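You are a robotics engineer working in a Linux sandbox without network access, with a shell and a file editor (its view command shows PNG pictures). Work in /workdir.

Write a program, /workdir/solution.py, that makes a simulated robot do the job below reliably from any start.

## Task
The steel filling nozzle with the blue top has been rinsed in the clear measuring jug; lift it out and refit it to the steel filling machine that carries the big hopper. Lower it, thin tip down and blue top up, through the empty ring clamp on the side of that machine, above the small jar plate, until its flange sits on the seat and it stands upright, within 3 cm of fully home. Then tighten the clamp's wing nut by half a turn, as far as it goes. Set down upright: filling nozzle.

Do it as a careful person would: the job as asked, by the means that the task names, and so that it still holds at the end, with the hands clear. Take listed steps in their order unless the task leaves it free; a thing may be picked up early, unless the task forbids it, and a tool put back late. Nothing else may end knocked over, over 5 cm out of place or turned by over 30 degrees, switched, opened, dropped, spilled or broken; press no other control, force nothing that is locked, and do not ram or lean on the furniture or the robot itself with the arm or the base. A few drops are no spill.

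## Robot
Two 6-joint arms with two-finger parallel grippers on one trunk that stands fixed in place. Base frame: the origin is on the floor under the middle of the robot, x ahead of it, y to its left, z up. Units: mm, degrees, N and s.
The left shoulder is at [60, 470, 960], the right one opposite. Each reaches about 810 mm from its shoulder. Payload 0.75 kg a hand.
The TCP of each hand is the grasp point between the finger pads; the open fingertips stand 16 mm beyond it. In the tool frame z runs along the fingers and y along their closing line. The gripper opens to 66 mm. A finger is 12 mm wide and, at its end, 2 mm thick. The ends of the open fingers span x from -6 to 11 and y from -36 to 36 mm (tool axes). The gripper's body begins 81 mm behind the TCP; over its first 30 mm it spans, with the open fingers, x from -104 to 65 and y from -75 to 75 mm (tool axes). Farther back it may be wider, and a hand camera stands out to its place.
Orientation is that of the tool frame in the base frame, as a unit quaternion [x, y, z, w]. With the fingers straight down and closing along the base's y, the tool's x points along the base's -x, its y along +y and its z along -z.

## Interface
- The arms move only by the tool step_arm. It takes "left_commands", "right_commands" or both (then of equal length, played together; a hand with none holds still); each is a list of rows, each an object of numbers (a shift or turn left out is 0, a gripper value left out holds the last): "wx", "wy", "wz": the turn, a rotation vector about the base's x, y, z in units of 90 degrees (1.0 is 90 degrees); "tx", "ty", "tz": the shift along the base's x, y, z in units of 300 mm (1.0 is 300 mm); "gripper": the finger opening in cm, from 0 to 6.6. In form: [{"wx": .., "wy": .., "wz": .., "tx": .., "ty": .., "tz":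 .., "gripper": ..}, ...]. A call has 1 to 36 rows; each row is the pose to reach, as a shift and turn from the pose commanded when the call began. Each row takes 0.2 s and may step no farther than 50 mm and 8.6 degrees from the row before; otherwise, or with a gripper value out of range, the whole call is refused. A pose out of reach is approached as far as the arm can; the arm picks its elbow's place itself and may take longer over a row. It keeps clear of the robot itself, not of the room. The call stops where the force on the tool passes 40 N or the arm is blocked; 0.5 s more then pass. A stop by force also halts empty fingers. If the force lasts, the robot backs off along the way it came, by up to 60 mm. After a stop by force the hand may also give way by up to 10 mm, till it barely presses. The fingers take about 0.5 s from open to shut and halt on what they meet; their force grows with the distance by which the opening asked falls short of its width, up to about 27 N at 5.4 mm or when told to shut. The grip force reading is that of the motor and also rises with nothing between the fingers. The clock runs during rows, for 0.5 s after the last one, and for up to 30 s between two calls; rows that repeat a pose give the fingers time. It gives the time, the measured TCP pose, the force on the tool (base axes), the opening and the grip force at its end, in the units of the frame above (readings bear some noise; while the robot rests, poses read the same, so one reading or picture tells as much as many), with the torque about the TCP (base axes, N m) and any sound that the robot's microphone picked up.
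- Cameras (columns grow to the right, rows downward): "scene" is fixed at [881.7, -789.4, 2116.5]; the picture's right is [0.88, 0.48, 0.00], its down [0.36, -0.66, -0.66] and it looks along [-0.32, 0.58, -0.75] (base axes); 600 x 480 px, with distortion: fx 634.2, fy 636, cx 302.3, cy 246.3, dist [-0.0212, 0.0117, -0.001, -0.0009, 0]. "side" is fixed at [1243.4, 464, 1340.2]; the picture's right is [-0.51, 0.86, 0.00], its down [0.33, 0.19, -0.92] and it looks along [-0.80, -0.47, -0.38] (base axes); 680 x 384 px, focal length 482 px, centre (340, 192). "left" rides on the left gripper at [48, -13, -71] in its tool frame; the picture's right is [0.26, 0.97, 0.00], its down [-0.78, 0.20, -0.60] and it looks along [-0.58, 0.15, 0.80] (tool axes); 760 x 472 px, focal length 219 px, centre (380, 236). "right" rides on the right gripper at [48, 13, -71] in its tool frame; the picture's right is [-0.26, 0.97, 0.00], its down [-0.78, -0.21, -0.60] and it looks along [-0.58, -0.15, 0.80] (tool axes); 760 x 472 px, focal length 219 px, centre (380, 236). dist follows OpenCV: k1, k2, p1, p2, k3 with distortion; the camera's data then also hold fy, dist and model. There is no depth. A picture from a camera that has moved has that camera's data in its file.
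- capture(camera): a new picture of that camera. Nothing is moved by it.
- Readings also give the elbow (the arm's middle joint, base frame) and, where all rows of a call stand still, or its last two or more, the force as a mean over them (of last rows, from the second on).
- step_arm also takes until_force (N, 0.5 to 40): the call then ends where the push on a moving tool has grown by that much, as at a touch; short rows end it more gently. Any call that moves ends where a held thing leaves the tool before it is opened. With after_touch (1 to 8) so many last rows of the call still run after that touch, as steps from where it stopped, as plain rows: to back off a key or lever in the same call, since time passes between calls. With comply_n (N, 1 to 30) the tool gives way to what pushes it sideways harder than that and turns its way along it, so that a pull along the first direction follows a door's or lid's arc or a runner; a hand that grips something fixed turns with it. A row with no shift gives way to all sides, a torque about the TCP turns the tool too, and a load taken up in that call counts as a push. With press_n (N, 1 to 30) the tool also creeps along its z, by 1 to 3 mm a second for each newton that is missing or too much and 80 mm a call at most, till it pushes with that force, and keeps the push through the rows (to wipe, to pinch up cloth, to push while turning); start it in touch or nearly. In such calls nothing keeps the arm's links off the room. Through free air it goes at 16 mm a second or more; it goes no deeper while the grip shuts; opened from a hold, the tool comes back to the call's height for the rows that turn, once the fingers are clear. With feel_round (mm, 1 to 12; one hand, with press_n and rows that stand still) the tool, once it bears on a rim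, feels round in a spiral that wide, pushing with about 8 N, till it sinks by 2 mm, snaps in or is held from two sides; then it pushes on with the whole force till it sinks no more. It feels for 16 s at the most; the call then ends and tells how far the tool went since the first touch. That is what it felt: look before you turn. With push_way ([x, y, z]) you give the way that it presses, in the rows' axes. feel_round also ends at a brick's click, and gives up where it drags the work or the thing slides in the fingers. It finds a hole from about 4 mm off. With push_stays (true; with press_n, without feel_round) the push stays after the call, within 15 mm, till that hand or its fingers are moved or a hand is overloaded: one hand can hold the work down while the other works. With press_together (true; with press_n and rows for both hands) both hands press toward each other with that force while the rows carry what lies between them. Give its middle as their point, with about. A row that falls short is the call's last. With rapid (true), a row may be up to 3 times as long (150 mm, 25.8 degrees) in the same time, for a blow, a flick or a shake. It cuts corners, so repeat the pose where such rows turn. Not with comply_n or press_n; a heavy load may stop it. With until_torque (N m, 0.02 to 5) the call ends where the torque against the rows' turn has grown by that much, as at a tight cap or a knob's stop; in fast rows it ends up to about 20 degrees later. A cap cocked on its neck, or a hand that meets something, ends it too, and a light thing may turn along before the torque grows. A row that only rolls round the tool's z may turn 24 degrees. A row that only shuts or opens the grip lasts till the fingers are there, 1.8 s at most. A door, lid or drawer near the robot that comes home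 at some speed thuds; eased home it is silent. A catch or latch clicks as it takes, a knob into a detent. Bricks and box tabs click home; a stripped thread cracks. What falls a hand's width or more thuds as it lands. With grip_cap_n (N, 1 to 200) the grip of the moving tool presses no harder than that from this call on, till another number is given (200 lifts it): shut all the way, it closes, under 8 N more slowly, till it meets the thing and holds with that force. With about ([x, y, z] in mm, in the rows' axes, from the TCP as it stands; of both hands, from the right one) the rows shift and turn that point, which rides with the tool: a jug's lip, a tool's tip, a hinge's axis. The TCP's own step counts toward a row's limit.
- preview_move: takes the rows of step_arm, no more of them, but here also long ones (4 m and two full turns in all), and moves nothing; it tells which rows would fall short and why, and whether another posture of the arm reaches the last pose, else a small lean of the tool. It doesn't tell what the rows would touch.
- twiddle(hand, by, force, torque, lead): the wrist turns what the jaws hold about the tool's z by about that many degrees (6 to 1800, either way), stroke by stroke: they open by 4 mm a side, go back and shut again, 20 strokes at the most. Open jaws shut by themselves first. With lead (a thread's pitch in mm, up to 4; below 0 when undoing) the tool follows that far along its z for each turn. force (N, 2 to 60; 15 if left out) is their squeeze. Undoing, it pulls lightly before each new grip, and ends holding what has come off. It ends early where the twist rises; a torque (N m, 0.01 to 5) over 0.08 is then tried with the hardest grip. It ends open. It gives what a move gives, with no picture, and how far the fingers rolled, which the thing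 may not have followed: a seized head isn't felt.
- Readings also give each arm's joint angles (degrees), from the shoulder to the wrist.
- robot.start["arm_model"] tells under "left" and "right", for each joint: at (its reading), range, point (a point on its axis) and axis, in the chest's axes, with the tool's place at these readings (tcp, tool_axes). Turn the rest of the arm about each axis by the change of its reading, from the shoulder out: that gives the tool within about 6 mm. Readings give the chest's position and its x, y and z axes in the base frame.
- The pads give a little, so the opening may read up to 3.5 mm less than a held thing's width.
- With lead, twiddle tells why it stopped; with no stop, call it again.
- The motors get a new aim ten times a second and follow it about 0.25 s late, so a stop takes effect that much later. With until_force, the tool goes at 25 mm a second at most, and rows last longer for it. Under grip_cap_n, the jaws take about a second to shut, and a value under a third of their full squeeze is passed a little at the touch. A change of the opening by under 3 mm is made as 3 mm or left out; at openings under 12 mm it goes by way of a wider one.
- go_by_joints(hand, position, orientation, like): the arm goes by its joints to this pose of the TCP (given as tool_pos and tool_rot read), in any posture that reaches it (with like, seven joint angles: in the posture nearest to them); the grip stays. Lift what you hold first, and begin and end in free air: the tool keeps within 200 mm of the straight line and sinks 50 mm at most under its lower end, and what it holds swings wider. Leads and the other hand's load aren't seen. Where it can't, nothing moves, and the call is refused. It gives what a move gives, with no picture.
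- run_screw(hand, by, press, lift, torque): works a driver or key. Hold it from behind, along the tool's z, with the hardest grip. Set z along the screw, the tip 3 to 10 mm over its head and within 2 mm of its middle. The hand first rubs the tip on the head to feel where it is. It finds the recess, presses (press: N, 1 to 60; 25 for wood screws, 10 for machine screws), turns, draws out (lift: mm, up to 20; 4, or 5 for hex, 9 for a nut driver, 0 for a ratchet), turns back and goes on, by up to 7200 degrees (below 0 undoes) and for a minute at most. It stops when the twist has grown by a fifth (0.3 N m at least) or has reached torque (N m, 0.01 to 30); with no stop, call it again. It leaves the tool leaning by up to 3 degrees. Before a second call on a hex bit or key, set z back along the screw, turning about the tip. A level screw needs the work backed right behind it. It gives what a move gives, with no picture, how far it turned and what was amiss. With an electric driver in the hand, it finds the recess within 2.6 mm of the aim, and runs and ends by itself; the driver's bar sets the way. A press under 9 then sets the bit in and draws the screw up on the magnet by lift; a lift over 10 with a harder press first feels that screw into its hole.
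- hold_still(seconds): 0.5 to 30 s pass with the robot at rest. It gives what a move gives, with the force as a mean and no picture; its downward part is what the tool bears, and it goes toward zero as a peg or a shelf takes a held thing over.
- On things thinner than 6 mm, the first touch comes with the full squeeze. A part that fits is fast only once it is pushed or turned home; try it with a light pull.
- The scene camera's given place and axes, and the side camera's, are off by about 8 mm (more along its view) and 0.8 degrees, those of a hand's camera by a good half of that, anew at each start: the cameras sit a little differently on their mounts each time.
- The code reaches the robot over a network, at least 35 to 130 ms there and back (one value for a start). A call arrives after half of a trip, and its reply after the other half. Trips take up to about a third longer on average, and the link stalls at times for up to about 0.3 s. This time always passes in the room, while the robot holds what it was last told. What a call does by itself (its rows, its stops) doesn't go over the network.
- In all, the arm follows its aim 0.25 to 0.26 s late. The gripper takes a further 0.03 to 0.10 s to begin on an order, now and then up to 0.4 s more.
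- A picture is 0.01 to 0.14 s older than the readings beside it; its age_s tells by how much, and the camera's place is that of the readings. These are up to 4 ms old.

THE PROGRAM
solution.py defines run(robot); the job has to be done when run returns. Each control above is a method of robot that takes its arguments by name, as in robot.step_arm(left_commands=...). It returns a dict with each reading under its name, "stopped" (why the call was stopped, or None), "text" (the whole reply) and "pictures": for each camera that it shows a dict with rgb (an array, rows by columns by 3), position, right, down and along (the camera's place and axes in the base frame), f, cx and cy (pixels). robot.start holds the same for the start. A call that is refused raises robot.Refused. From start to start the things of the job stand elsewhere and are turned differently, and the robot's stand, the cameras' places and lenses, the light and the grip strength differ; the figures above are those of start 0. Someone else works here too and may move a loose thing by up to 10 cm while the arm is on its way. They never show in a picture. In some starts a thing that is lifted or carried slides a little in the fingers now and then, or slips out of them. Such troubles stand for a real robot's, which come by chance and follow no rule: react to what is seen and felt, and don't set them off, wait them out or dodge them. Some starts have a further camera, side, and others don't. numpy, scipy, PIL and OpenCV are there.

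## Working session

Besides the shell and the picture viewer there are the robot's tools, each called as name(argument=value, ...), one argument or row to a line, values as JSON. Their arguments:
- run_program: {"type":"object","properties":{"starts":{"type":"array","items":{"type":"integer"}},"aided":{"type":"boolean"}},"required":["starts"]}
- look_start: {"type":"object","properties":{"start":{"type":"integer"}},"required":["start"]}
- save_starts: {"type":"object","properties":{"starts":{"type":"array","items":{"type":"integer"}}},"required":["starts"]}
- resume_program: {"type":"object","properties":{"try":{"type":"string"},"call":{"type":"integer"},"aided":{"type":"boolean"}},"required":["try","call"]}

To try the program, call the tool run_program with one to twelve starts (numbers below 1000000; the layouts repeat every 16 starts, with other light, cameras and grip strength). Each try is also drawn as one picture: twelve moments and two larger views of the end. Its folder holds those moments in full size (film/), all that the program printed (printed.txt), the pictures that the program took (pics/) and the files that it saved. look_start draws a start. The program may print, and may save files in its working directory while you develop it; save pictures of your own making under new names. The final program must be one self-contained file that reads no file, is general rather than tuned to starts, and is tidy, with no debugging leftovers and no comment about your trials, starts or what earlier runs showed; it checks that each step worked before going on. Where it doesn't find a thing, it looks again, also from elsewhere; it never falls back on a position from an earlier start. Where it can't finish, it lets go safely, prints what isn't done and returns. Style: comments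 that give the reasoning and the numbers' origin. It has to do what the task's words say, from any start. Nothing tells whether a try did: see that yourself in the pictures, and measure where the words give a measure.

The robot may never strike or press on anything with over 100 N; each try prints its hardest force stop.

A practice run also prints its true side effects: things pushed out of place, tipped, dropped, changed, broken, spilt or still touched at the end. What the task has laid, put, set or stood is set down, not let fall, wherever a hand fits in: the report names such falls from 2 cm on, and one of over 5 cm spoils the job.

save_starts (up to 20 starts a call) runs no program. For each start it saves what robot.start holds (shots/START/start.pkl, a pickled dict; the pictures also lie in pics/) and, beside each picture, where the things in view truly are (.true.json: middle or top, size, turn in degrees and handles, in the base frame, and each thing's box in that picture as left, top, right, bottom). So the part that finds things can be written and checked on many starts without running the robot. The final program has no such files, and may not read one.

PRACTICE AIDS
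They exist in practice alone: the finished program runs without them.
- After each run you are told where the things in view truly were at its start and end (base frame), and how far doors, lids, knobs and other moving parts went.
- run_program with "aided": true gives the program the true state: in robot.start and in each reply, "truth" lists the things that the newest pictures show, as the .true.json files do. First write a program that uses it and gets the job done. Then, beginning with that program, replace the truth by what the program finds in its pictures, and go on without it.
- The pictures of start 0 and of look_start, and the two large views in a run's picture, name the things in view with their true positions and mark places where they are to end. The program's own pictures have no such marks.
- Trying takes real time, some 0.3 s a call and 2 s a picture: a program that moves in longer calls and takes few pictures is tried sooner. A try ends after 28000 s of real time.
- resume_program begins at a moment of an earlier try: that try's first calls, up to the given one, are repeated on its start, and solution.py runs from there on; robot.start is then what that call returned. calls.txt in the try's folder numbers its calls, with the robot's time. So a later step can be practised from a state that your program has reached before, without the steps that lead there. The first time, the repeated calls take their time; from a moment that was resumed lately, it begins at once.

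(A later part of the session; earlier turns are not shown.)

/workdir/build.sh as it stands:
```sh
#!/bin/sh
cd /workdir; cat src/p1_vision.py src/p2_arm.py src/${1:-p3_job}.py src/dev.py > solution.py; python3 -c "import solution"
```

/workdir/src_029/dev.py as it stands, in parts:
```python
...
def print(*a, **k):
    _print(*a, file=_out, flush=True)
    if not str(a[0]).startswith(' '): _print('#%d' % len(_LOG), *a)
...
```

run_program(
  starts=[64,65,66,67,68,69,78,79],
  aided=false,
)

```text
start 64: the program ran to its end; ended at 228 s after 164 calls; force stops 0; side effects: nozzle wide tipped; spilled 8 ml or g; the machine was left at fault (leak filler); something was spilt; picture: runs/030_start64/film.png
truly, at the start (base frame, mm): wide filling nozzle middle [475.0, 53.0, 968.0], turned -90.0 degrees; nozzle holder top [750.0, 320.0, 918.0], turned -90.0 degrees; clamp wing nut middle [724.0, 272.0, 1023.0], turned to 180.0 degrees (shut 0.0, open 180.0); lotion jug middle [475.0, 38.0, 920.0], turned -90.0 degrees
truly, at the end (base frame, mm): wide filling nozzle middle [752.0, 334.0, 1046.0], turned -15.0 degrees; nozzle holder top [750.0, 320.0, 918.0], turned -90.0 degrees; clamp wing nut middle [673.0, 310.0, 1023.0], turned to 180.0 degrees (shut 0.0, open 180.0); nozzle clamp middle [705.0, 333.0, 1024.0], turned to 40.0 degrees (shut 0.0, open 40.0); rear clamp half middle [795.0, 333.0, 1024.0], turned to 40.0 degrees (shut 0.0, open 40.0); fill button middle [675.0, 480.0, 951.0], slid to -0.0 (shut 0.0, open 3.0); hopper lid middle [850.0, 475.0, 1282.0], turned -90.0 degrees; dose dial middle [675.0, 610.0, 955.0], turned to 120.0 degrees (shut 0.0, open 120.0); lotion jug middle [476.0, 38.0, 920.0], turned -90.0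 degrees
truly, parts that move: clamp wing nut turns from 0 (shut) to 180 (open) degrees: 180 at the start, 180 to 180 on the way, 180 at the end; nozzle clamp turns from 0 (shut) to 40 (open) degrees: 0 at the start, 0 to 40 on the way, 40 at the end; rear clamp half turns from 0 (shut) to 40 (open) degrees: 0 at the start, 0 to 40 on the way, 40 at the end; fill button slides from 0 (shut) to 3 (open) mm: -0 at the start, -0 to -0 on the way, -0 at the end; dose dial turns from 0 (shut) to 120 (open) degrees: 120 at the start, 120 to 120 on the way, 120 at the end; seals drawer slides from 0 (shut) to 340 (open) mm: 0 at the start, 0 to 0 on the way, 0 at the end; filler piston slides from 0 (shut) to 40 (open) mm: -0 at the start, -0 to -0 on the way, -0 at the end; filler power switch turns from 0 (shut) to 90 (open) degrees: 90 at the start, 90 to 90 on the way, 90 at the end
The nozzle slipped out of the fingers; taking it afresh.
Not done: the nozzle is not refitted and the wing nut is not tightened (the leaning nozzle can't be reached).

start 65: the program ran to its end; ended at 107 s after 72 calls; force stops 0; side effects: none; picture: runs/030_start65/film.png
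truly, at the start (base frame, mm): wide filling nozzle middle [469.0, -30.0, 968.0], turned -90.0 degrees; nozzle holder top [700.0, 170.0, 918.0], turned -90.0 degrees; clamp wing nut middle [674.0, 122.0, 1023.0], turned to 180.0 degrees (shut 0.0, open 180.0); lotion jug middle [469.0, -45.0, 920.0], turned -90.0 degrees; nozzle clamp middle [683.0, 160.0, 1024.0], turned to 0.0 degrees (shut 0.0, open 40.0); jar cap middle [595.0, -425.0, 886.0], turned -50.0 degrees; fill button middle [625.0, 330.0, 951.0], slid to -0.0 (shut 0.0, open 3.0); filled cream jar middle [595.0, -425.0, 868.0], turned -50.0 degrees; jar cap middle [605.0, -340.0, 886.0], turned -90.0 degrees; rear clamp half middle [717.0, 160.0, 1024.0], turned to 0.0 degrees (shut 0.0, open 40.0); jar puck middle [630.0, -575.0, 892.0], turned -87.0 degrees; filled cream jar middle [605.0, -340.0, 868.0], turned -90.0 degrees
truly, at the end (base frame, mm): wide filling nozzle middle [699.0, 169.0, 1044.0], turned -103.0 degrees; nozzle holder top [700.0, 170.0, 918.0], turned -90.0 degrees; clamp wing nut middle [674.0, 122.0, 1023.0], turned to -0.0 degrees (shut 0.0, open 180.0); nozzle clamp middle [683.0, 160.0, 1024.0], turned to -0.0 degrees (shut 0.0, open 40.0); rear clamp half middle [717.0, 160.0, 1024.0], turned to -0.0 degrees (shut 0.0, open 40.0); fill button middle [625.0, 330.0, 951.0], slid to -0.0 (shut 0.0, open 3.0); lotion jug middle [469.0, -45.0, 920.0], turned -90.0 degrees; purge cup middle [800.0, 60.0, 876.0], turned -90.0 degrees; hopper lid middle [800.0, 325.0, 1282.0], turned -90.0 degrees; open cream jar middle [595.0, -140.0, 868.0], turned -40.0 degrees; dose dial middle [625.0, 460.0, 955.0], turned to 120.0 degrees (shut 0.0, open 120.0); jar cap middle [595.0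, -425.0, 886.0], turned -50.0 degrees; seals drawer middle [452.0, -20.0, 738.0], slid to 0.0 (shut 0.0, open 340.0); fine filling nozzle middle [955.0, 260.0, 974.0], turned -90.0 degrees; open cream jar middle [610.0, -225.0, 868.0], turned -15.0 degrees; filled cream jar middle [595.0, -425.0, 868.0], turned -50.0 degrees
truly, parts that move: clamp wing nut turns from 0 (shut) to 180 (open) degrees: 180 at the start, -0 to 180 on the way, -0 at the end; nozzle clamp turns from 0 (shut) to 40 (open) degrees: 0 at the start, 0 to 0.9 on the way, -0 at the end; fill button slides from 0 (shut) to 3 (open) mm: -0 at the start, -0 to -0 on the way, -0 at the end; rear clamp half turns from 0 (shut) to 40 (open) degrees: 0 at the start, 0 to 0.9 on the way, -0 at the end; dose dial turns from 0 (shut) to 120 (open) degrees: 120 at the start, 120 to 120 on the way, 120 at the end; seals drawer slides from 0 (shut) to 340 (open) mm: 0 at the start, 0 to 0 on the way, 0 at the end; filler piston slides from 0 (shut) to 40 (open) mm: -0 at the start, -0 to -0 on the way, -0 at the end
Done: the nozzle stands in the ring clamp, and the wing nut is at its stop.

start 66: the program ran to its end; ended at 102 s after 64 calls; force stops 0; side effects: none; picture: runs/030_start66/film.png
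truly, at the start (base frame, mm): wide filling nozzle middle [382.0, 170.0, 968.0], turned -90.0 degrees; nozzle holder top [700.0, 370.0, 918.0], turned -90.0 degrees; clamp wing nut middle [674.0, 322.0, 1023.0], turned to 180.0 degrees (shut 0.0, open 180.0); lotion jug middle [382.0, 155.0, 920.0], turned -90.0 degrees; check scale tare button middle [579.0, -610.0, 867.0], slid to -0.0 (shut 0.0, open 2.0); jar puck middle [630.0, -375.0, 892.0], turned -87.0 degrees
truly, at the end (base frame, mm): wide filling nozzle middle [699.0, 370.0, 1044.0], turned -83.0 degrees; nozzle holder top [700.0, 370.0, 918.0], turned -90.0 degrees; clamp wing nut middle [674.0, 322.0, 1023.0], turned to -0.0 degrees (shut 0.0, open 180.0); nozzle clamp middle [683.0, 360.0, 1024.0], turned to 0.0 degrees (shut 0.0, open 40.0); rear clamp half middle [717.0, 360.0, 1024.0], turned to 0.0 degrees (shut 0.0, open 40.0); fill button middle [625.0, 530.0, 951.0], slid to -0.0 (shut 0.0, open 3.0); lotion jug middle [382.0, 155.0, 920.0], turned -90.0 degrees; purge cup middle [800.0, 260.0, 876.0], turned -90.0 degrees; hopper lid middle [800.0, 525.0, 1282.0], turned -90.0 degrees; open cream jar middle [595.0, 60.0, 868.0], turned -40.0 degrees; dose dial middle [625.0, 660.0, 955.0], turned to 120.0 degrees (shut 0.0, open 120.0); seals drawer middle [452.0, 180.0, 738.0], slid to 0.0 (shut 0.0, open 340.0); fine filling nozzle middle [955.0, 460.0, 974.0], turned -90.0 degrees; open cream jar middle [610.0, -25.0, 868.0], turned -15.0 degrees; check scale tare button middle [579.0, -610.0, 867.0], slid to -0.0 (shut 0.0, open 2.0); jar puck middle [630.0, -375.0, 892.0], turned -87.0 degrees
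truly, parts that move: clamp wing nut turns from 0 (shut) to 180 (open) degrees: 180 at the start, -0 to 180 on the way, -0 at the end; check scale tare button slides from 0 (shut) to 2 (open) mm: -0 at the start, -0 to -0 on the way, -0 at the end; nozzle clamp turns from 0 (shut) to 40 (open) degrees: 0 at the start, 0 to 0.1 on the way, 0 at the end; rear clamp half turns from 0 (shut) to 40 (open) degrees: 0 at the start, 0 to 0.1 on the way, 0 at the end; fill button slides from 0 (shut) to 3 (open) mm: -0 at the start, -0 to -0 on the way, -0 at the end; dose dial turns from 0 (shut) to 120 (open) degrees: 120 at the start, 120 to 120 on the way, 120 at the end; filler piston slides from 0 (shut) to 40 (open) mm: -0 at the start, -0 to -0 on the way, -0 at the end; seals drawer slides from 0 (shut) to 340 (open) mm: 0 at the start, 0 to 0 on the way, 0 at the end
Done: the nozzle stands in the ring clamp, and the wing nut is at its stop.

start 67: the program ran to its end; ended at 99 s after 65 calls; force stops 0; side effects: none; picture: runs/030_start67/film.png
truly, at the start (base frame, mm): wide filling nozzle middle [314.0, -80.0, 968.0], turned -90.0 degrees; nozzle holder top [650.0, 120.0, 918.0], turned -90.0 degrees; clamp wing nut middle [624.0, 72.0, 1023.0], turned to 180.0 degrees (shut 0.0, open 180.0); lotion jug middle [314.0, -95.0, 920.0], turned -90.0 degrees; nozzle clamp middle [633.0, 110.0, 1024.0], turned to 0.0 degrees (shut 0.0, open 40.0); fill button middle [575.0, 280.0, 951.0], slid to -0.0 (shut 0.0, open 3.0); open cream jar middle [545.0, -190.0, 868.0], turned -40.0 degrees; rear clamp half middle [667.0, 110.0, 1024.0], turned to 0.0 degrees (shut 0.0, open 40.0); seals drawer middle [402.0, -70.0, 738.0], slid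 to 0.0 (shut 0.0, open 340.0); open cream jar middle [560.0, -275.0, 868.0], turned -15.0 degrees
truly, at the end (base frame, mm): wide filling nozzle middle [649.0, 119.0, 1044.0], turned -83.0 degrees; nozzle holder top [650.0, 120.0, 918.0], turned -90.0 degrees; clamp wing nut middle [624.0, 72.0, 1023.0], turned to -0.0 degrees (shut 0.0, open 180.0); nozzle clamp middle [633.0, 110.0, 1024.0], turned to -0.0 degrees (shut 0.0, open 40.0); rear clamp half middle [667.0, 110.0, 1024.0], turned to -0.0 degrees (shut 0.0, open 40.0); fill button middle [575.0, 280.0, 951.0], slid to -0.0 (shut 0.0, open 3.0); lotion jug middle [314.0, -95.0, 920.0], turned -90.0 degrees; purge cup middle [750.0, 10.0, 876.0], turned -90.0 degrees; hopper lid middle [750.0, 275.0, 1282.0], turned -90.0 degrees; open cream jar middle [545.0, -190.0, 868.0], turned -40.0 degrees; jar cap middle [545.0, -475.0, 886.0], turned -50.0 degrees; dose dial middle [575.0, 410.0, 955.0], turned to 120.0 degrees (shut 0.0, open 120.0); jar cap middle [555.0, -390.0, 886.0], turned -90.0 degrees; filled cream jar middle [545.0, -475.0, 868.0], turned -50.0 degrees; filled cream jar middle [555.0, -390.0, 868.0], turned -90.0 degrees; fine filling nozzle middle [905.0, 210.0, 974.0], turned -90.0 degrees
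truly, parts that move: clamp wing nut turns from 0 (shut) to 180 (open) degrees: 180 at the start, -0 to 180 on the way, -0 at the end; nozzle clamp turns from 0 (shut) to 40 (open) degrees: 0 at the start, 0 to 0.2 on the way, -0 at the end; fill button slides from 0 (shut) to 3 (open) mm: -0 at the start, -0 to -0 on the way, -0 at the end; rear clamp half turns from 0 (shut) to 40 (open) degrees: 0 at the start, 0 to 0.2 on the way, -0 at the end; seals drawer slides from 0 (shut) to 340 (open) mm: 0 at the start, 0 to 0 on the way, 0 at the end; dose dial turns from 0 (shut) to 120 (open) degrees: 120 at the start, 120 to 120 on the way, 120 at the end; filler piston slides from 0 (shut) to 40 (open) mm: -0 at the start, -0 to -0 on the way, -0 at the end
Done: the nozzle stands in the ring clamp, and the wing nut is at its stop.

start 68: the program ran to its end; ended at 96 s after 66 calls; force stops 0; side effects: none; picture: runs/030_start68/film.png
truly, at the start (base frame, mm): wide filling nozzle middle [375.0, -198.0, 968.0], turned -90.0 degrees; nozzle holder top [650.0, -80.0, 918.0], turned -90.0 degrees; clamp wing nut middle [624.0, -128.0, 1023.0], turned to 180.0 degrees (shut 0.0, open 180.0); lotion jug middle [375.0, -213.0, 920.0], turned -90.0 degrees; filler power switch middle [575.0, 340.0, 955.0], turned to 90.0 degrees (shut 0.0, open 90.0); nozzle clamp middle [633.0, -90.0, 1024.0], turned to 0.0 degrees (shut 0.0, open 40.0); rear clamp half middle [667.0, -90.0, 1024.0], turned to 0.0 degrees (shut 0.0, open 40.0); dose dial middle [575.0, 210.0, 955.0], turned to 120.0 degrees (shut 0.0, open 120.0); open cream jar middle [545.0, -390.0, 868.0], turned -40.0 degrees; seals drawer middle [402.0, -270.0, 738.0], slid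 to 0.0 (shut 0.0, open 340.0)
truly, at the end (base frame, mm): wide filling nozzle middle [649.0, -80.0, 1044.0], turned -72.0 degrees; nozzle holder top [650.0, -80.0, 918.0], turned -90.0 degrees; clamp wing nut middle [623.0, -128.0, 1023.0], turned to -0.0 degrees (shut 0.0, open 180.0); nozzle clamp middle [632.0, -90.0, 1024.0], turned to 0.4 degrees (shut 0.0, open 40.0); rear clamp half middle [668.0, -90.0, 1024.0], turned to 0.4 degrees (shut 0.0, open 40.0); lotion jug middle [375.0, -213.0, 920.0], turned -90.0 degrees; purge cup middle [750.0, -190.0, 876.0], turned -90.0 degrees; hopper lid middle [750.0, 75.0, 1282.0], turned -90.0 degrees; open cream jar middle [545.0, -390.0, 868.0], turned -40.0 degrees; filler power switch middle [575.0, 340.0, 955.0], turned to 90.0 degrees (shut 0.0, open 90.0); dose dial middle [575.0, 210.0, 955.0], turned to 120.0 degrees (shut 0.0, open 120.0); fine filling nozzle middle [905.0, 10.0, 974.0], turned -90.0 degrees; open cream jar middle [560.0, -475.0, 868.0], turned -15.0 degrees
truly, parts that move: clamp wing nut turns from 0 (shut) to 180 (open) degrees: 180 at the start, -0 to 180 on the way, -0 at the end; filler power switch turns from 0 (shut) to 90 (open) degrees: 90 at the start, 90 to 90 on the way, 90 at the end; nozzle clamp turns from 0 (shut) to 40 (open) degrees: 0 at the start, 0 to 0.6 on the way, 0.4 at the end; rear clamp half turns from 0 (shut) to 40 (open) degrees: 0 at the start, 0 to 0.6 on the way, 0.4 at the end; dose dial turns from 0 (shut) to 120 (open) degrees: 120 at the start, 120 to 120 on the way, 120 at the end; seals drawer slides from 0 (shut) to 340 (open) mm: 0 at the start, 0 to 0 on the way, 0 at the end; fill button slides from 0 (shut) to 3 (open) mm: -0 at the start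, -0 to -0 on the way, -0 at the end; filler piston slides from 0 (shut) to 40 (open) mm: -0 at the start, -0 to -0 on the way, -0 at the end
Done: the nozzle stands in the ring clamp, and the wing nut is at its stop.

start 69: the program ran to its end; ended at 98 s after 64 calls; force stops 0; side effects: none; picture: runs/030_start69/film.png
truly, at the start (base frame, mm): wide filling nozzle middle [375.0, -84.0, 968.0], turned -90.0 degrees; nozzle holder top [650.0, 220.0, 918.0], turned -90.0 degrees; clamp wing nut middle [624.0, 172.0, 1023.0], turned to 180.0 degrees (shut 0.0, open 180.0); nozzle clamp middle [633.0, 210.0, 1024.0], turned to 0.0 degrees (shut 0.0, open 40.0); jar cap middle [545.0, -375.0, 886.0], turned -50.0 degrees; fill button middle [575.0, 380.0, 951.0], slid to -0.0 (shut 0.0, open 3.0); filled cream jar middle [545.0, -375.0, 868.0], turned -50.0 degrees; jar puck middle [580.0, -525.0, 892.0], turned -87.0 degrees; lotion jug middle [375.0, -99.0, 920.0], turned -90.0 degrees; rear clamp half middle [667.0, 210.0, 1024.0], turned to 0.0 degrees (shut 0.0, open 40.0); jar cap middle [555.0, -290.0, 886.0], turned -90.0 degrees; filled cream jar middle [555.0, -290.0, 868.0], turned -90.0 degrees; packing drawer middle [402.0, -530.0, 738.0], slid to 0.0 (shut 0.0, open 340.0)
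truly, at the end (base frame, mm): wide filling nozzle middle [649.0, 220.0, 1044.0], turned -76.0 degrees; nozzle holder top [650.0, 220.0, 918.0], turned -90.0 degrees; clamp wing nut middle [624.0, 172.0, 1023.0], turned to -0.0 degrees (shut 0.0, open 180.0); nozzle clamp middle [633.0, 210.0, 1024.0], turned to 0.1 degrees (shut 0.0, open 40.0); rear clamp half middle [667.0, 210.0, 1024.0], turned to 0.1 degrees (shut 0.0, open 40.0); fill button middle [575.0, 380.0, 951.0], slid to -0.0 (shut 0.0, open 3.0); purge cup middle [750.0, 110.0, 876.0], turned -90.0 degrees; hopper lid middle [750.0, 375.0, 1282.0], turned -90.0 degrees; lotion jug middle [375.0, -99.0, 920.0], turned -90.0 degrees; open cream jar middle [545.0, -90.0, 868.0], turned -40.0 degrees; dose dial middle [575.0, 510.0, 955.0], turned to 120.0 degrees (shut 0.0, open 120.0); jar cap middle [545.0, -375.0, 886.0], turned -50.0 degrees; filled cream jar middle [545.0, -375.0, 868.0], turned -50.0 degrees; jar puck middle [580.0, -525.0, 892.0], turned -87.0 degrees; jar cap middle [555.0, -290.0, 886.0], turned -90.0 degrees; fine filling nozzle middle [905.0, 310.0, 974.0], turned -90.0 degrees
truly, parts that move: clamp wing nut turns from 0 (shut) to 180 (open) degrees: 180 at the start, -0 to 180 on the way, -0 at the end; nozzle clamp turns from 0 (shut) to 40 (open) degrees: 0 at the start, 0 to 0.5 on the way, 0.1 at the end; fill button slides from 0 (shut) to 3 (open) mm: -0 at the start, -0 to -0 on the way, -0 at the end; rear clamp half turns from 0 (shut) to 40 (open) degrees: 0 at the start, 0 to 0.5 on the way, 0.1 at the end; packing drawer slides from 0 (shut) to 340 (open) mm: 0 at the start, 0 to 0 on the way, 0 at the end; dose dial turns from 0 (shut) to 120 (open) degrees: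 120 at the start, 120 to 120 on the way, 120 at the end; filler piston slides from 0 (shut) to 40 (open) mm: -0 at the start, -0 to -0 on the way, -0 at the end
Done: the nozzle stands in the ring clamp, and the wing nut is at its stop.

start 78: the program ran to its end; ended at 91 s after 63 calls; force stops 0; side effects: none; picture: runs/030_start78/film.png
truly, at the start (base frame, mm): wide filling nozzle middle [375.0, -622.0, 968.0], turned -90.0 degrees; nozzle holder top [650.0, -480.0, 918.0], turned -90.0 degrees; clamp wing nut middle [624.0, -528.0, 1023.0], turned to 180.0 degrees (shut 0.0, open 180.0); lotion jug middle [375.0, -637.0, 920.0], turned -90.0 degrees; fill button middle [575.0, -320.0, 951.0], slid to -0.0 (shut 0.0, open 3.0); nozzle clamp middle [633.0, -490.0, 1024.0], turned to 0.0 degrees (shut 0.0, open 40.0); dose dial middle [575.0, -190.0, 955.0], turned to 120.0 degrees (shut 0.0, open 120.0); rear clamp half middle [667.0, -490.0, 1024.0], turned to 0.0 degrees (shut 0.0, open 40.0)
truly, at the end (base frame, mm): wide filling nozzle middle [650.0, -480.0, 1044.0], turned -79.0 degrees; nozzle holder top [650.0, -480.0, 918.0], turned -90.0 degrees; clamp wing nut middle [624.0, -528.0, 1023.0], turned to -0.0 degrees (shut 0.0, open 180.0); nozzle clamp middle [633.0, -490.0, 1024.0], turned to 0.0 degrees (shut 0.0, open 40.0); rear clamp half middle [667.0, -490.0, 1024.0], turned to 0.0 degrees (shut 0.0, open 40.0); lotion jug middle [375.0, -637.0, 920.0], turned -90.0 degrees; fill button middle [575.0, -320.0, 951.0], slid to -0.0 (shut 0.0, open 3.0); purge cup middle [750.0, -590.0, 876.0], turned -90.0 degrees; hopper lid middle [750.0, -325.0, 1282.0], turned -90.0 degrees; open cream jar middle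 [545.0, -790.0, 868.0], turned -40.0 degrees; dose dial middle [575.0, -190.0, 955.0], turned to 120.0 degrees (shut 0.0, open 120.0); seals drawer middle [402.0, -670.0, 738.0], slid to 0.0 (shut 0.0, open 340.0); fine filling nozzle middle [905.0, -390.0, 974.0], turned -90.0 degrees; open cream jar middle [560.0, -875.0, 868.0], turned -15.0 degrees
truly, parts that move: clamp wing nut turns from 0 (shut) to 180 (open) degrees: 180 at the start, -0 to 180 on the way, -0 at the end; fill button slides from 0 (shut) to 3 (open) mm: -0 at the start, -0 to -0 on the way, -0 at the end; nozzle clamp turns from 0 (shut) to 40 (open) degrees: 0 at the start, 0 to 0.2 on the way, 0 at the end; dose dial turns from 0 (shut) to 120 (open) degrees: 120 at the start, 120 to 120 on the way, 120 at the end; rear clamp half turns from 0 (shut) to 40 (open) degrees: 0 at the start, 0 to 0.2 on the way, 0 at the end; seals drawer slides from 0 (shut) to 340 (open) mm: 0 at the start, 0 to 0 on the way, 0 at the end; filler piston slides from 0 (shut) to 40 (open) mm: -0 at the start, -0 to -0 on the way, -0 at the end
Done: the nozzle stands in the ring clamp, and the wing nut is at its stop.

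start 79: the program ran to its end; ended at 104 s after 66 calls; force stops 0; side effects: none; picture: runs/030_start79/film.png
truly, at the start (base frame, mm): wide filling nozzle middle [375.0, -622.0, 968.0], turned -90.0 degrees; nozzle holder top [650.0, -480.0, 918.0], turned -90.0 degrees; clamp wing nut middle [624.0, -528.0, 1023.0], turned to 180.0 degrees (shut 0.0, open 180.0); nozzle clamp middle [633.0, -490.0, 1024.0], turned to 0.0 degrees (shut 0.0, open 40.0); fill button middle [575.0, -320.0, 951.0], slid to -0.0 (shut 0.0, open 3.0); lotion jug middle [375.0, -637.0, 920.0], turned -90.0 degrees; rear clamp half middle [667.0, -490.0, 1024.0], turned to 0.0 degrees (shut 0.0, open 40.0); dose dial middle [575.0, -190.0, 955.0], turned to 120.0 degrees (shut 0.0, open 120.0); hopper lid middle [750.0, -325.0, 1282.0], turned -90.0 degrees
truly, at the end (base frame, mm): wide filling nozzle middle [650.0, -481.0, 1044.0], turned -70.0 degrees; nozzle holder top [650.0, -480.0, 918.0], turned -90.0 degrees; clamp wing nut middle [622.0, -528.0, 1023.0], turned to -0.0 degrees (shut 0.0, open 180.0); nozzle clamp middle [632.0, -489.0, 1024.0], turned to 1.0 degrees (shut 0.0, open 40.0); rear clamp half middle [668.0, -489.0, 1024.0], turned to 1.0 degrees (shut 0.0, open 40.0); lotion jug middle [375.0, -637.0, 920.0], turned -90.0 degrees; fill button middle [575.0, -320.0, 951.0], slid to -0.0 (shut 0.0, open 3.0); purge cup middle [750.0, -590.0, 876.0], turned -90.0 degrees; hopper lid middle [750.0, -325.0, 1282.0], turned -90.0 degrees; open cream jar middle [545.0, -790.0, 868.0], turned -40.0 degrees; dose dial middle [575.0, -190.0, 955.0], turned to 120.0 degrees (shut 0.0, open 120.0); seals drawer middle [402.0, -670.0,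 738.0], slid to 0.0 (shut 0.0, open 340.0); fine filling nozzle middle [905.0, -390.0, 974.0], turned -90.0 degrees; open cream jar middle [560.0, -875.0, 868.0], turned -15.0 degrees
truly, parts that move: clamp wing nut turns from 0 (shut) to 180 (open) degrees: 180 at the start, -0 to 180 on the way, -0 at the end; nozzle clamp turns from 0 (shut) to 40 (open) degrees: 0 at the start, 0 to 1.7 on the way, 1 at the end; fill button slides from 0 (shut) to 3 (open) mm: -0 at the start, -0 to -0 on the way, -0 at the end; rear clamp half turns from 0 (shut) to 40 (open) degrees: 0 at the start, 0 to 1.7 on the way, 1 at the end; dose dial turns from 0 (shut) to 120 (open) degrees: 120 at the start, 120 to 120 on the way, 120 at the end; seals drawer slides from 0 (shut) to 340 (open) mm: 0 at the start, 0 to 0 on the way, 0 at the end; filler piston slides from 0 (shut) to 40 (open) mm: -0 at the start, -0 to -0 on the way, -0 at the end
Done: the nozzle stands in the ring clamp, and the wing nut is at its stop.
```

View /workdir/runs/030_start64/film.png

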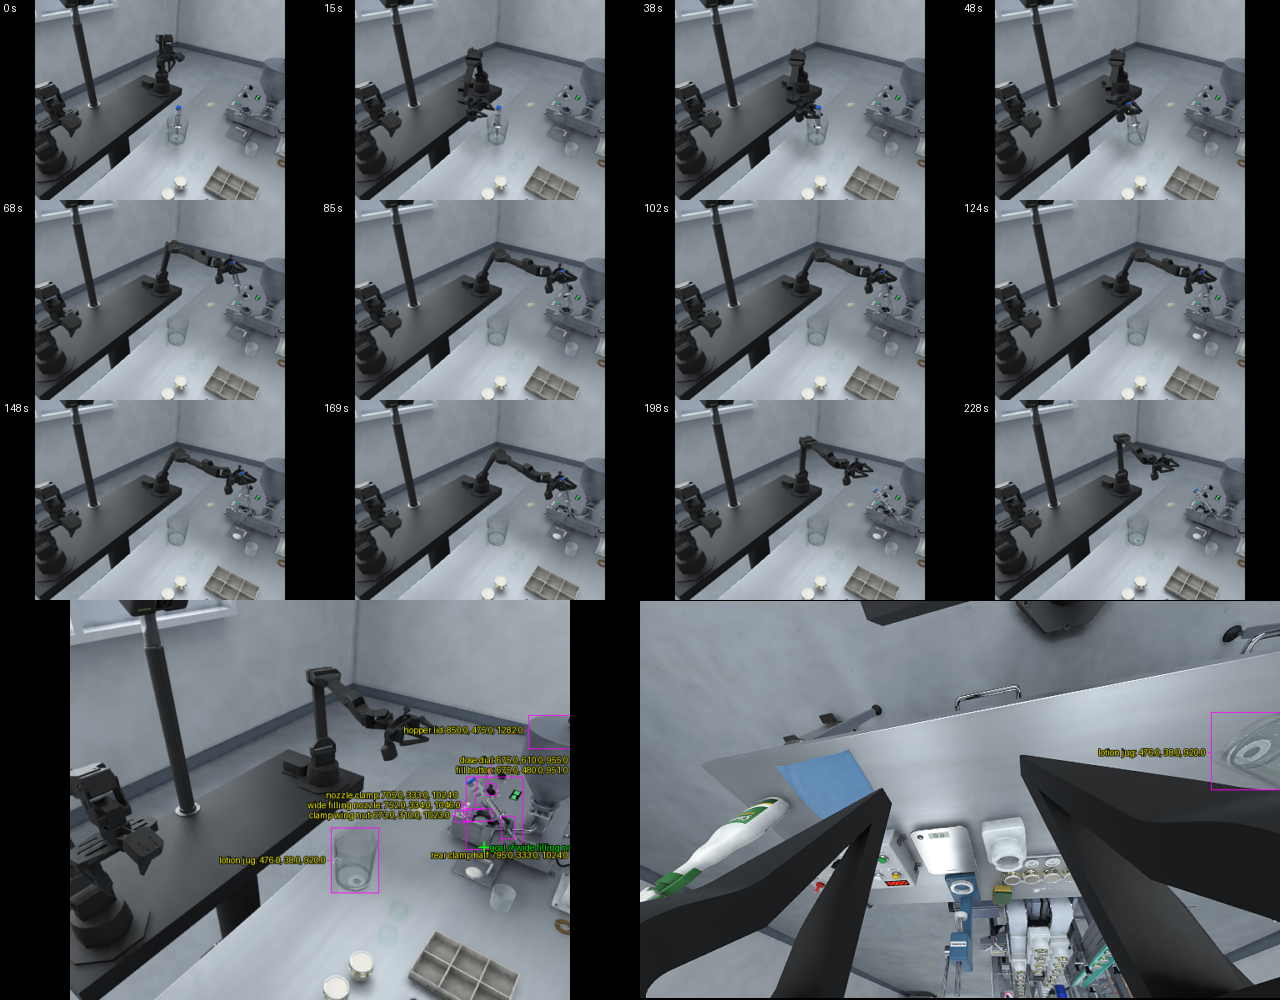

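```bash
cd /workdir/runs/030_start64; ls; ls pics | tr '\n' ' '; ls film; cat calls.txt | cut -c1-200 | head -170
```

```text
calls.txt
film
film.png
pics
printed.txt
solution.py
000_left.json 000_left.png 000_right.json 000_right.png 000_scene.json 000_scene.png 000_side.json 000_side.png 001_scene.json 001_scene.png 003_left.json 003_left.png 006_left.json 006_left.png 010_left.json 010_left.png 012_left.json 012_left.png 014_left.json 014_left.png 017_left.json 017_left.png 019_left.json 019_left.png 021_left.json 021_left.png 024_left.json 024_left.png 026_left.json 026_left.png 028_left.json 028_left.png 031_left.json 031_left.png 038_left.json 038_left.png 041_left.json 041_left.png 043_left.json 043_left.png 046_left.json 046_left.png 048_left.json 048_left.png 051_left.json 051_left.png 053_left.json 053_left.png 056_left.json 056_left.png 058_left.json 058_left.png 061_left.json 061_left.png 063_left.json 063_left.png 066_left.json 066_left.png 068_left.json 068_left.png 072_left.json 072_left.png 074_left.json 074_left.png 077_left.json 077_left.png 079_left.json 079_left.png 082_left.json 082_left.png 084_left.json 084_left.png 087_left.json 087_left.png 089_left.json 089_left.png 094_left.json 094_left.png 096_left.json 096_left.png 099_left.json 099_left.png 101_left.json 101_left.png 103_left.json 103_left.png 110_left.json 110_left.png 113_left.json 113_left.png 116_left.json 116_left.png 121_left.json 121_left.png 128_left.json 128_left.png 130_left.json 130_left.png 132_left.json 132_left.png 135_left.json 135_left.png 137_left.json 137_left.png 139_left.json 139_left.png 141_left.json 141_left.png 144_left.json 144_left.png 146_left.json 146_left.png 148_left.json 148_left.png 151_left.json 151_left.png 156_left.json 156_left.png 161_left.json 161_left.png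 164_left.json 164_left.png 167_left.json 167_left.png 171_left.json 171_left.png 176_left.json 176_left.png 181_left.json 181_left.png 184_left.json 184_left.png 189_left.json 189_left.png 00_0s.png
01_15s.png
02_38s.png
03_48s.png
04_68s.png
05_85s.png
06_102s.png
07_124s.png
08_148s.png
09_169s.png
10_198s.png
11_228s.png
1 0.5 s capture
2 4.5 s go_by_joints
3 4.5 s capture
4 9.3 s step_arm
5 9.4 s capture
6 10.8 s step_arm
7 15.0 s step_arm
8 15.0 s capture
9 17.0 s step_arm
10 17.0 s capture
11 18.8 s step_arm
12 18.8 s capture
13 20.8 s step_arm
14 20.9 s capture
15 22.9 s step_arm
16 23.1 s capture
17 25.1 s step_arm
18 25.2 s capture
19 27.6 s step_arm
20 27.6 s capture
21 29.6 s step_arm
22 29.6 s capture
23 31.8 s step_arm
24 31.9 s capture
25 37.6 s step_arm
26 37.7 s capture
27 39.2 s step_arm
28 42.0 s step_arm
29 42.7 s go_by_joints
30 44.5 s step_arm
31 45.9 s step_arm
32 45.9 s capture
33 48.4 s step_arm
34 48.4 s capture
35 50.8 s step_arm
36 50.8 s capture
37 53.8 s step_arm
38 53.8 s capture
39 56.4 s step_arm
40 56.4 s capture
41 59.2 s step_arm
42 59.2 s capture
43 62.0 s step_arm
44 62.0 s capture
45 67.8 s step_arm
46 67.8 s capture
47 71.4 s step_arm
48 71.4 s capture
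49 73.9 s step_arm
50 73.9 s capture
51 76.3 s step_arm
52 76.3 s capture
53 79.5 s step_arm
54 79.6 s capture
55 82.5 s step_arm
56 82.6 s capture
57 84.8 s step_arm
58 86.2 s step_arm
59 86.2 s capture
60 88.3 s step_arm
61 88.4 s capture
62 91.5 s step_arm
63 91.5 s capture
64 94.4 s step_arm
65 94.4 s capture
66 96.7 s step_arm
67 96.8 s capture
68 99.1 s step_arm
69 99.1 s capture
70 102.2 s step_arm
71 102.3 s capture
72 105.2 s step_arm
73 105.2 s capture
74 107.8 s step_arm
75 109.1 s step_arm
76 110.2 s step_arm
77 110.3 s capture
78 112.6 s step_arm
79 112.7 s capture
80 115.8 s step_arm
81 115.8 s capture
82 118.8 s step_arm
83 118.8 s capture
84 121.2 s step_arm
85 121.2 s capture
86 123.6 s step_arm
87 124.7 s step_arm
88 125.8 s step_arm
89 127.0 s step_arm
90 128.1 s step_arm
91 128.2 s capture
92 131.4 s step_arm
93 131.4 s capture
94 134.4 s step_arm
95 135.7 s step_arm
96 135.8 s capture
97 138.3 s step_arm
98 139.8 s step_arm
99 141.0 s step_arm
100 141.0 s capture
101 143.2 s step_arm
102 144.3 s step_arm
103 145.5 s step_arm
104 146.7 s step_arm
105 147.8 s step_arm
106 147.9 s capture
107 150.6 s step_arm
108 150.7 s capture
109 153.8 s step_arm
110 153.8 s capture
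111 158.1 s step_arm
112 158.2 s capture
113 160.5 s step_arm
114 160.5 s capture
115 162.8 s step_arm
116 162.9 s capture
117 165.8 s step_arm
118 165.8 s capture
119 168.8 s step_arm
120 168.9 s capture
121 173.1 s step_arm
122 173.1 s capture
123 175.5 s step_arm
124 175.6 s capture
125 177.9 s step_arm
126 178.0 s capture
127 181.3 s step_arm
128 182.1 s go_by_joints
129 183.8 s step_arm
130 185.2 s step_arm
131 185.2 s capture
132 187.3 s step_arm
133 188.8 s step_arm
134 190.6 s step_arm
135 190.6 s capture
136 192.0 s step_arm
137 193.2 s step_arm
138 193.2 s capture
139 194.6 s step_arm
140 196.2 s step_arm
141 196.2 s capture
142 197.6 s step_arm
143 199.2 s step_arm
144 199.2 s capture
145 201.0 s go_by_joints
146 203.3 s step_arm
147 204.6 s step_arm
148 205.7 s step_arm
149 205.8 s capture
150 207.6 s step_arm
151 209.8 s step_arm
152 211.2 s step_arm
153 211.2 s capture
154 212.9 s go_by_joints
155 215.6 s step_arm
156 215.7 s capture
157 217.6 s step_arm
158 219.7 s step_arm
159 221.1 s step_arm
160 221.2 s capture
161 223.3 s step_arm
162 224.8 s step_arm
163 226.6 s step_arm
164 227.7 s step_arm
```

```bash
cd /workdir; cat mont.py; python3 - <<'EOF'
import cv2, numpy as np
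names = [14,17,28,31,38,51,53,56,58,61,63,66,68,72,74,77]
ims=[]
for n in names:
    im=cv2.imread('runs/030_start64/pics/%03d_left.png'%n)[60:472,130:630].copy()
    cv2.putText(im,str(n),(5,25),0,0.9,(0,255,255),2); ims.append(cv2.resize(im,None,fx=.8,fy=.8,interpolation=cv2.INTER_AREA))
cv2.imwrite('v/m.png',np.vstack([np.hstack(ims[i:i+4]) for i in range(0,16,4)]))
EOF
```

```text
import sys,cv2,numpy as np
def mont(ims,cols,out):
    h=max(i.shape[0] for i in ims); w=max(i.shape[1] for i in ims)
    rows=(len(ims)+cols-1)//cols
    M=np.zeros((rows*h,cols*w,3),np.uint8)
    for k,i in enumerate(ims):
        r,c=divmod(k,cols); M[r*h:r*h+i.shape[0],c*w:c*w+i.shape[1]]=i
    cv2.imwrite(out,M)
if __name__=='__main__':
    out=sys.argv[1]; cols=int(sys.argv[2])
    ims=[]
    for f in sys.argv[3:]:
        i=cv2.imread(f); cv2.putText(i,f[-32:],(5,15),0,0.5,(0,255,255),1); ims.append(i)
    mont(ims,cols,out)
```

View /workdir/v/m.png

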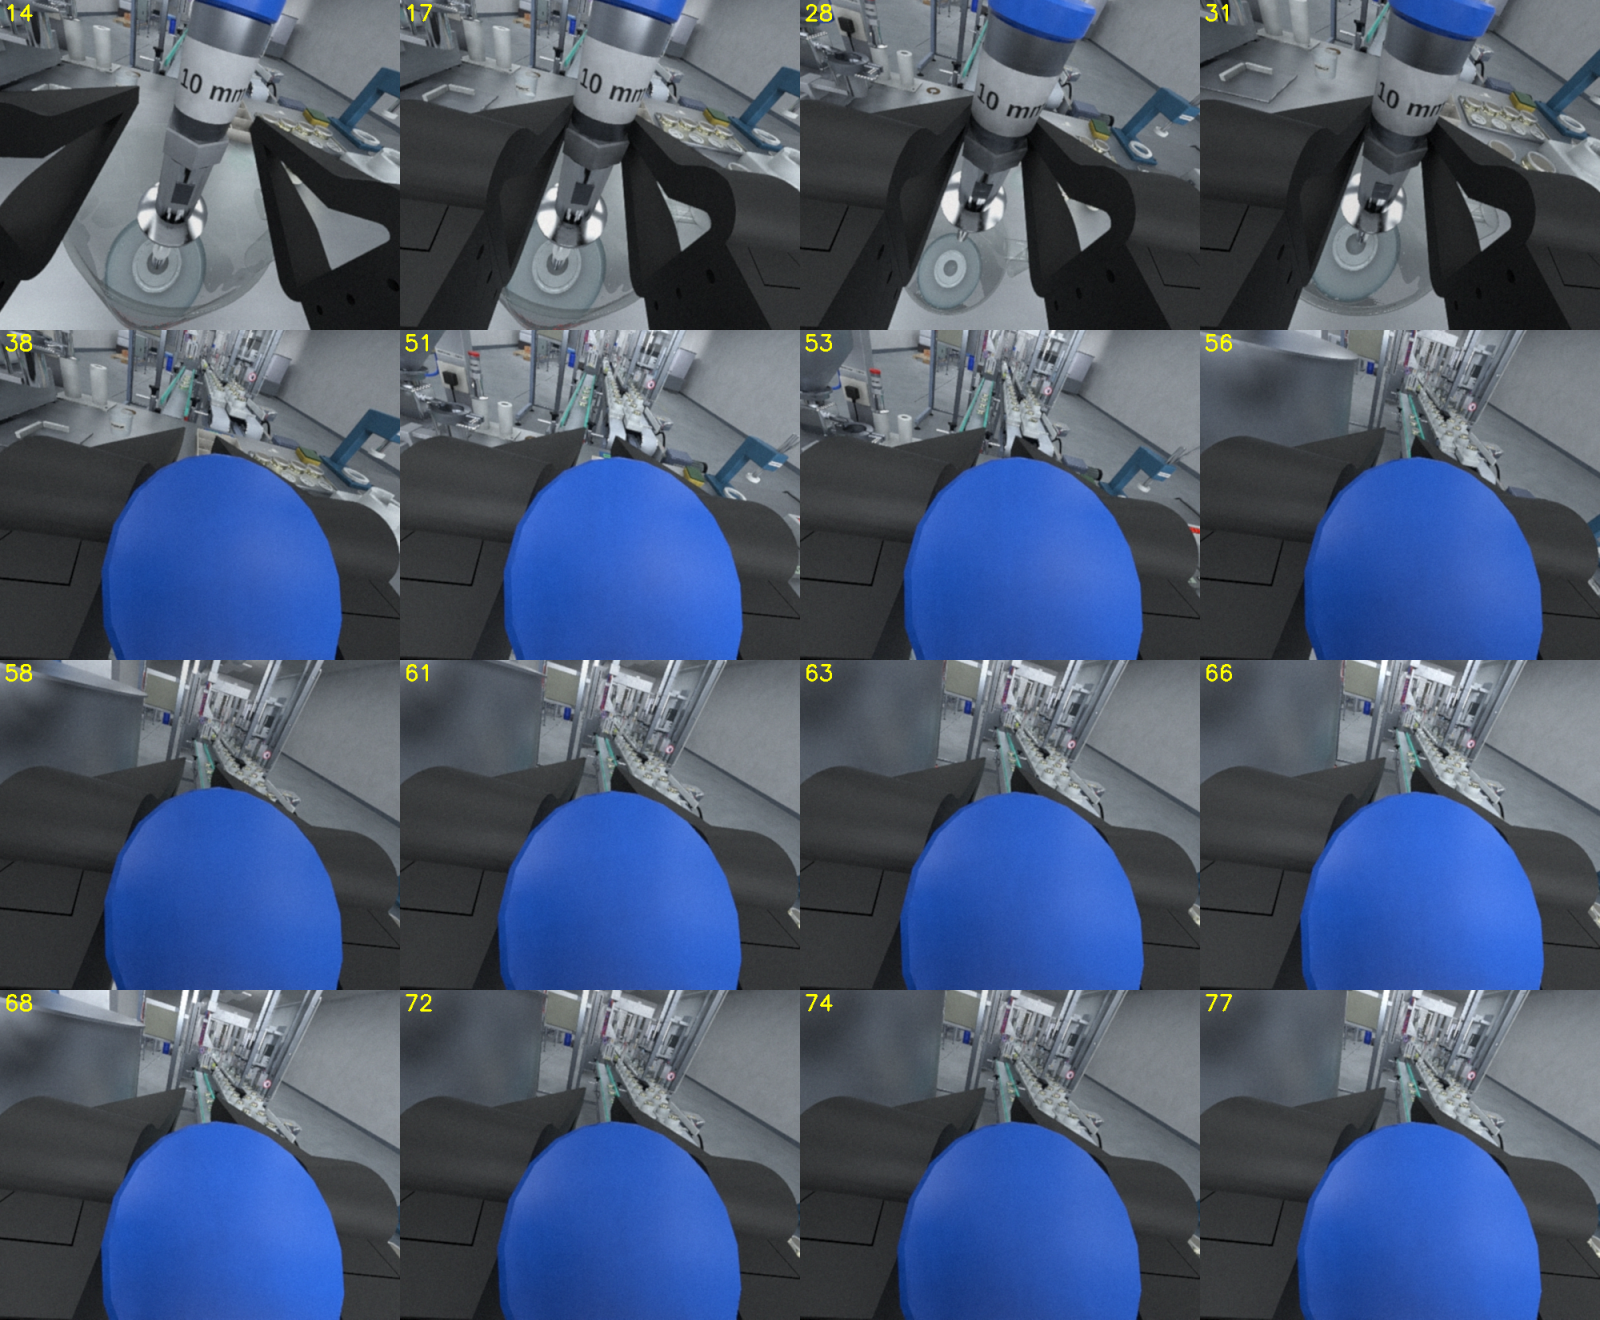

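```bash
cd /workdir; cp -r src src_030; ./build.sh; cat show.sh
```

```text
#!/bin/sh
# show.sh run first last
grep -v "look derr" runs/$1/dev.txt | awk -v a=$2 -v b=$3 '{ if (match($0,/^  #[0-9]+/)) n=substr($0,4,RLENGTH-3)+0; if (n>=a && n<=b) print }' | sed "s/\[(.clamp.*'lotion', \(\[[^]]*\]\).*/jug \1/; s/\[(.clamp.*//; s/dq \[[^]]*\]//" | cut -c1-150
```

run_program(
  starts=[64],
  aided=true,
)

```text
start 64: the program ran to its end; ended at 96 s after 66 calls; force stops 0; side effects: none; picture: runs/031_start64/film.png
truly, at the start (base frame, mm): wide filling nozzle middle [475.0, 53.0, 968.0], turned -90.0 degrees; nozzle holder top [750.0, 320.0, 918.0], turned -90.0 degrees; clamp wing nut middle [724.0, 272.0, 1023.0], turned to 180.0 degrees (shut 0.0, open 180.0); lotion jug middle [475.0, 38.0, 920.0], turned -90.0 degrees
truly, at the end (base frame, mm): wide filling nozzle middle [750.0, 320.0, 1044.0], turned -93.0 degrees; nozzle holder top [750.0, 320.0, 918.0], turned -90.0 degrees; clamp wing nut middle [722.0, 272.0, 1023.0], turned to -0.0 degrees (shut 0.0, open 180.0); nozzle clamp middle [732.0, 310.0, 1024.0], turned to 0.8 degrees (shut 0.0, open 40.0); rear clamp half middle [768.0, 310.0, 1024.0], turned to 0.8 degrees (shut 0.0, open 40.0); fill button middle [675.0, 480.0, 951.0], slid to -0.0 (shut 0.0, open 3.0); purge cup middle [850.0, 210.0, 876.0], turned -90.0 degrees; lotion jug middle [475.0, 38.0, 920.0], turned -90.0 degrees; hopper lid middle [850.0, 475.0, 1282.0], turned -90.0 degrees; open cream jar middle [645.0, 10.0, 868.0], turned -40.0 degrees; dose dial middle [675.0, 610.0, 955.0], turned to 120.0 degrees (shut 0.0, open 120.0); seals drawer middle [502.0, 130.0, 738.0], slid to 0.0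 (shut 0.0, open 340.0); fine filling nozzle middle [1005.0, 410.0, 974.0], turned -90.0 degrees; open cream jar middle [660.0, -75.0, 868.0], turned -15.0 degrees
truly, parts that move: clamp wing nut turns from 0 (shut) to 180 (open) degrees: 180 at the start, -0 to 180 on the way, -0 at the end; nozzle clamp turns from 0 (shut) to 40 (open) degrees: 0 at the start, 0 to 0.8 on the way, 0.8 at the end; rear clamp half turns from 0 (shut) to 40 (open) degrees: 0 at the start, 0 to 0.8 on the way, 0.8 at the end; fill button slides from 0 (shut) to 3 (open) mm: -0 at the start, -0 to -0 on the way, -0 at the end; dose dial turns from 0 (shut) to 120 (open) degrees: 120 at the start, 120 to 120 on the way, 120 at the end; seals drawer slides from 0 (shut) to 340 (open) mm: 0 at the start, 0 to 0 on the way, 0 at the end; filler piston slides from 0 (shut) to 40 (open) mm: -0 at the start, -0 to -0 on the way, -0 at the end; filler power switch turns from 0 (shut) to 90 (open) degrees: 90 at the start, 90 to 90 on the way, 90 at the end
#28 insert with held [56.7  0.4 -0.7] [ 0.2 -0.9] w 27.4
#36 slid [-6.4 -0.2 -1.2] 1.2 deg tip [ 757.6  320.6 1031.6]
#64 stroke from #50 (180, np.True_)
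#66 Done: the nozzle stands in the ring clamp, and the wing nut is at its stop.
#66 calls 66 real 96 s
```

```bash
cd /workdir; cat > solution.py <<'EOF'
def run(robot):
    s = robot.start
    print({k: s[k] for k in s if k.startswith('left_') and 'joint' not in k and 'elbow' not in k}, s.get('stopped'))
    print(s['text'][:260].replace('\n', ' | '))
    r = robot.capture(camera='left')
    r = robot.capture(camera='side')
    for t in r.get('truth') or []:
        if t['name'] in ('wide filling nozzle',): print(t)
EOF
```

```text
(no output)
```

resume_program(
  try="030_start64",
  call=25,
  aided=true,
)

```text
start 64: the program ran to its end; ended at 38 s after 2 calls; force stops 0; side effects: nozzle wide is still touched; picture: runs/032_start64/film.png
truly, at the start (base frame, mm): wide filling nozzle middle [475.0, 53.0, 968.0], turned -90.0 degrees; nozzle holder top [750.0, 320.0, 918.0], turned -90.0 degrees; clamp wing nut middle [724.0, 272.0, 1023.0], turned to 180.0 degrees (shut 0.0, open 180.0); lotion jug middle [475.0, 38.0, 920.0], turned -90.0 degrees
truly, at the end (base frame, mm): wide filling nozzle middle [479.0, 49.0, 970.0], turned -90.0 degrees; nozzle holder top [750.0, 320.0, 918.0], turned -90.0 degrees; clamp wing nut middle [724.0, 272.0, 1023.0], turned to 180.0 degrees (shut 0.0, open 180.0); lotion jug middle [475.0, 38.0, 920.0], turned -90.0 degrees; open cream jar middle [645.0, 10.0, 868.0], turned -40.0 degrees; open cream jar middle [660.0, -75.0, 868.0], turned -15.0 degrees; seals drawer middle [502.0, 130.0, 738.0], slid to 0.0 (shut 0.0, open 340.0); jar cap middle [655.0, -190.0, 886.0], turned -90.0 degrees; filled cream jar middle [655.0, -190.0, 868.0], turned -90.0 degrees; nozzle clamp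 middle [733.0, 310.0, 1024.0], turned to 0.0 degrees (shut 0.0, open 40.0); rear clamp half middle [767.0, 310.0, 1024.0], turned to 0.0 degrees (shut 0.0, open 40.0); jar cap middle [645.0, -275.0, 886.0], turned -50.0 degrees; filled cream jar middle [645.0, -275.0, 868.0], turned -50.0 degrees; packing tray middle [850.0, -65.0, 863.0], turned 0.0 degrees; purge cup middle [850.0, 210.0, 876.0], turned -90.0 degrees
truly, parts that move: clamp wing nut turns from 0 (shut) to 180 (open) degrees: 180 at the start, 180 to 180 on the way, 180 at the end; nozzle clamp turns from 0 (shut) to 40 (open) degrees: 0 at the start, 0 to 0 on the way, 0 at the end; rear clamp half turns from 0 (shut) to 40 (open) degrees: 0 at the start, 0 to 0 on the way, 0 at the end; fill button slides from 0 (shut) to 3 (open) mm: -0 at the start, -0 to -0 on the way, -0 at the end; dose dial turns from 0 (shut) to 120 (open) degrees: 120 at the start, 120 to 120 on the way, 120 at the end; seals drawer slides from 0 (shut) to 340 (open) mm: 0 at the start, 0 to 0 on the way, 0 at the end
{'left_tool_pos': [480.4, 37.5, 1033.4], 'left_tool_rot': [0.748, 0.005, 0.662, 0.033], 'left_wrist_force': [-0.7, -0.2, 6.7], 'left_ft_torque': [0.05, 0.12, 0.09], 'left_gripper_width': 25.8, 'left_finger_force': 32.3} None
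clock: 37.6 | left_tool_pos: [480.4, 37.5, 1033.4] | left_tool_rot: [0.748, 0.005, 0.662, 0.033] | left_wrist_force: [-0.7, -0.2, 6.7] | left_ft_torque: [0.05, 0.12, 0.09] | left_gripper_width: 25.8 | left_finger_force: 32.3 | left_joint angles: [62.3, 31.4, 0.0, 83.8, 83.1
{'name': 'wide filling nozzle', 'centre': [479.0, 49.0, 970.0], 'size': [50.0, 50.0, 232.0], 'yaw': -90.0, 'tilt': 2, 'foot_top_z': [854.0, 1087.0]}
```

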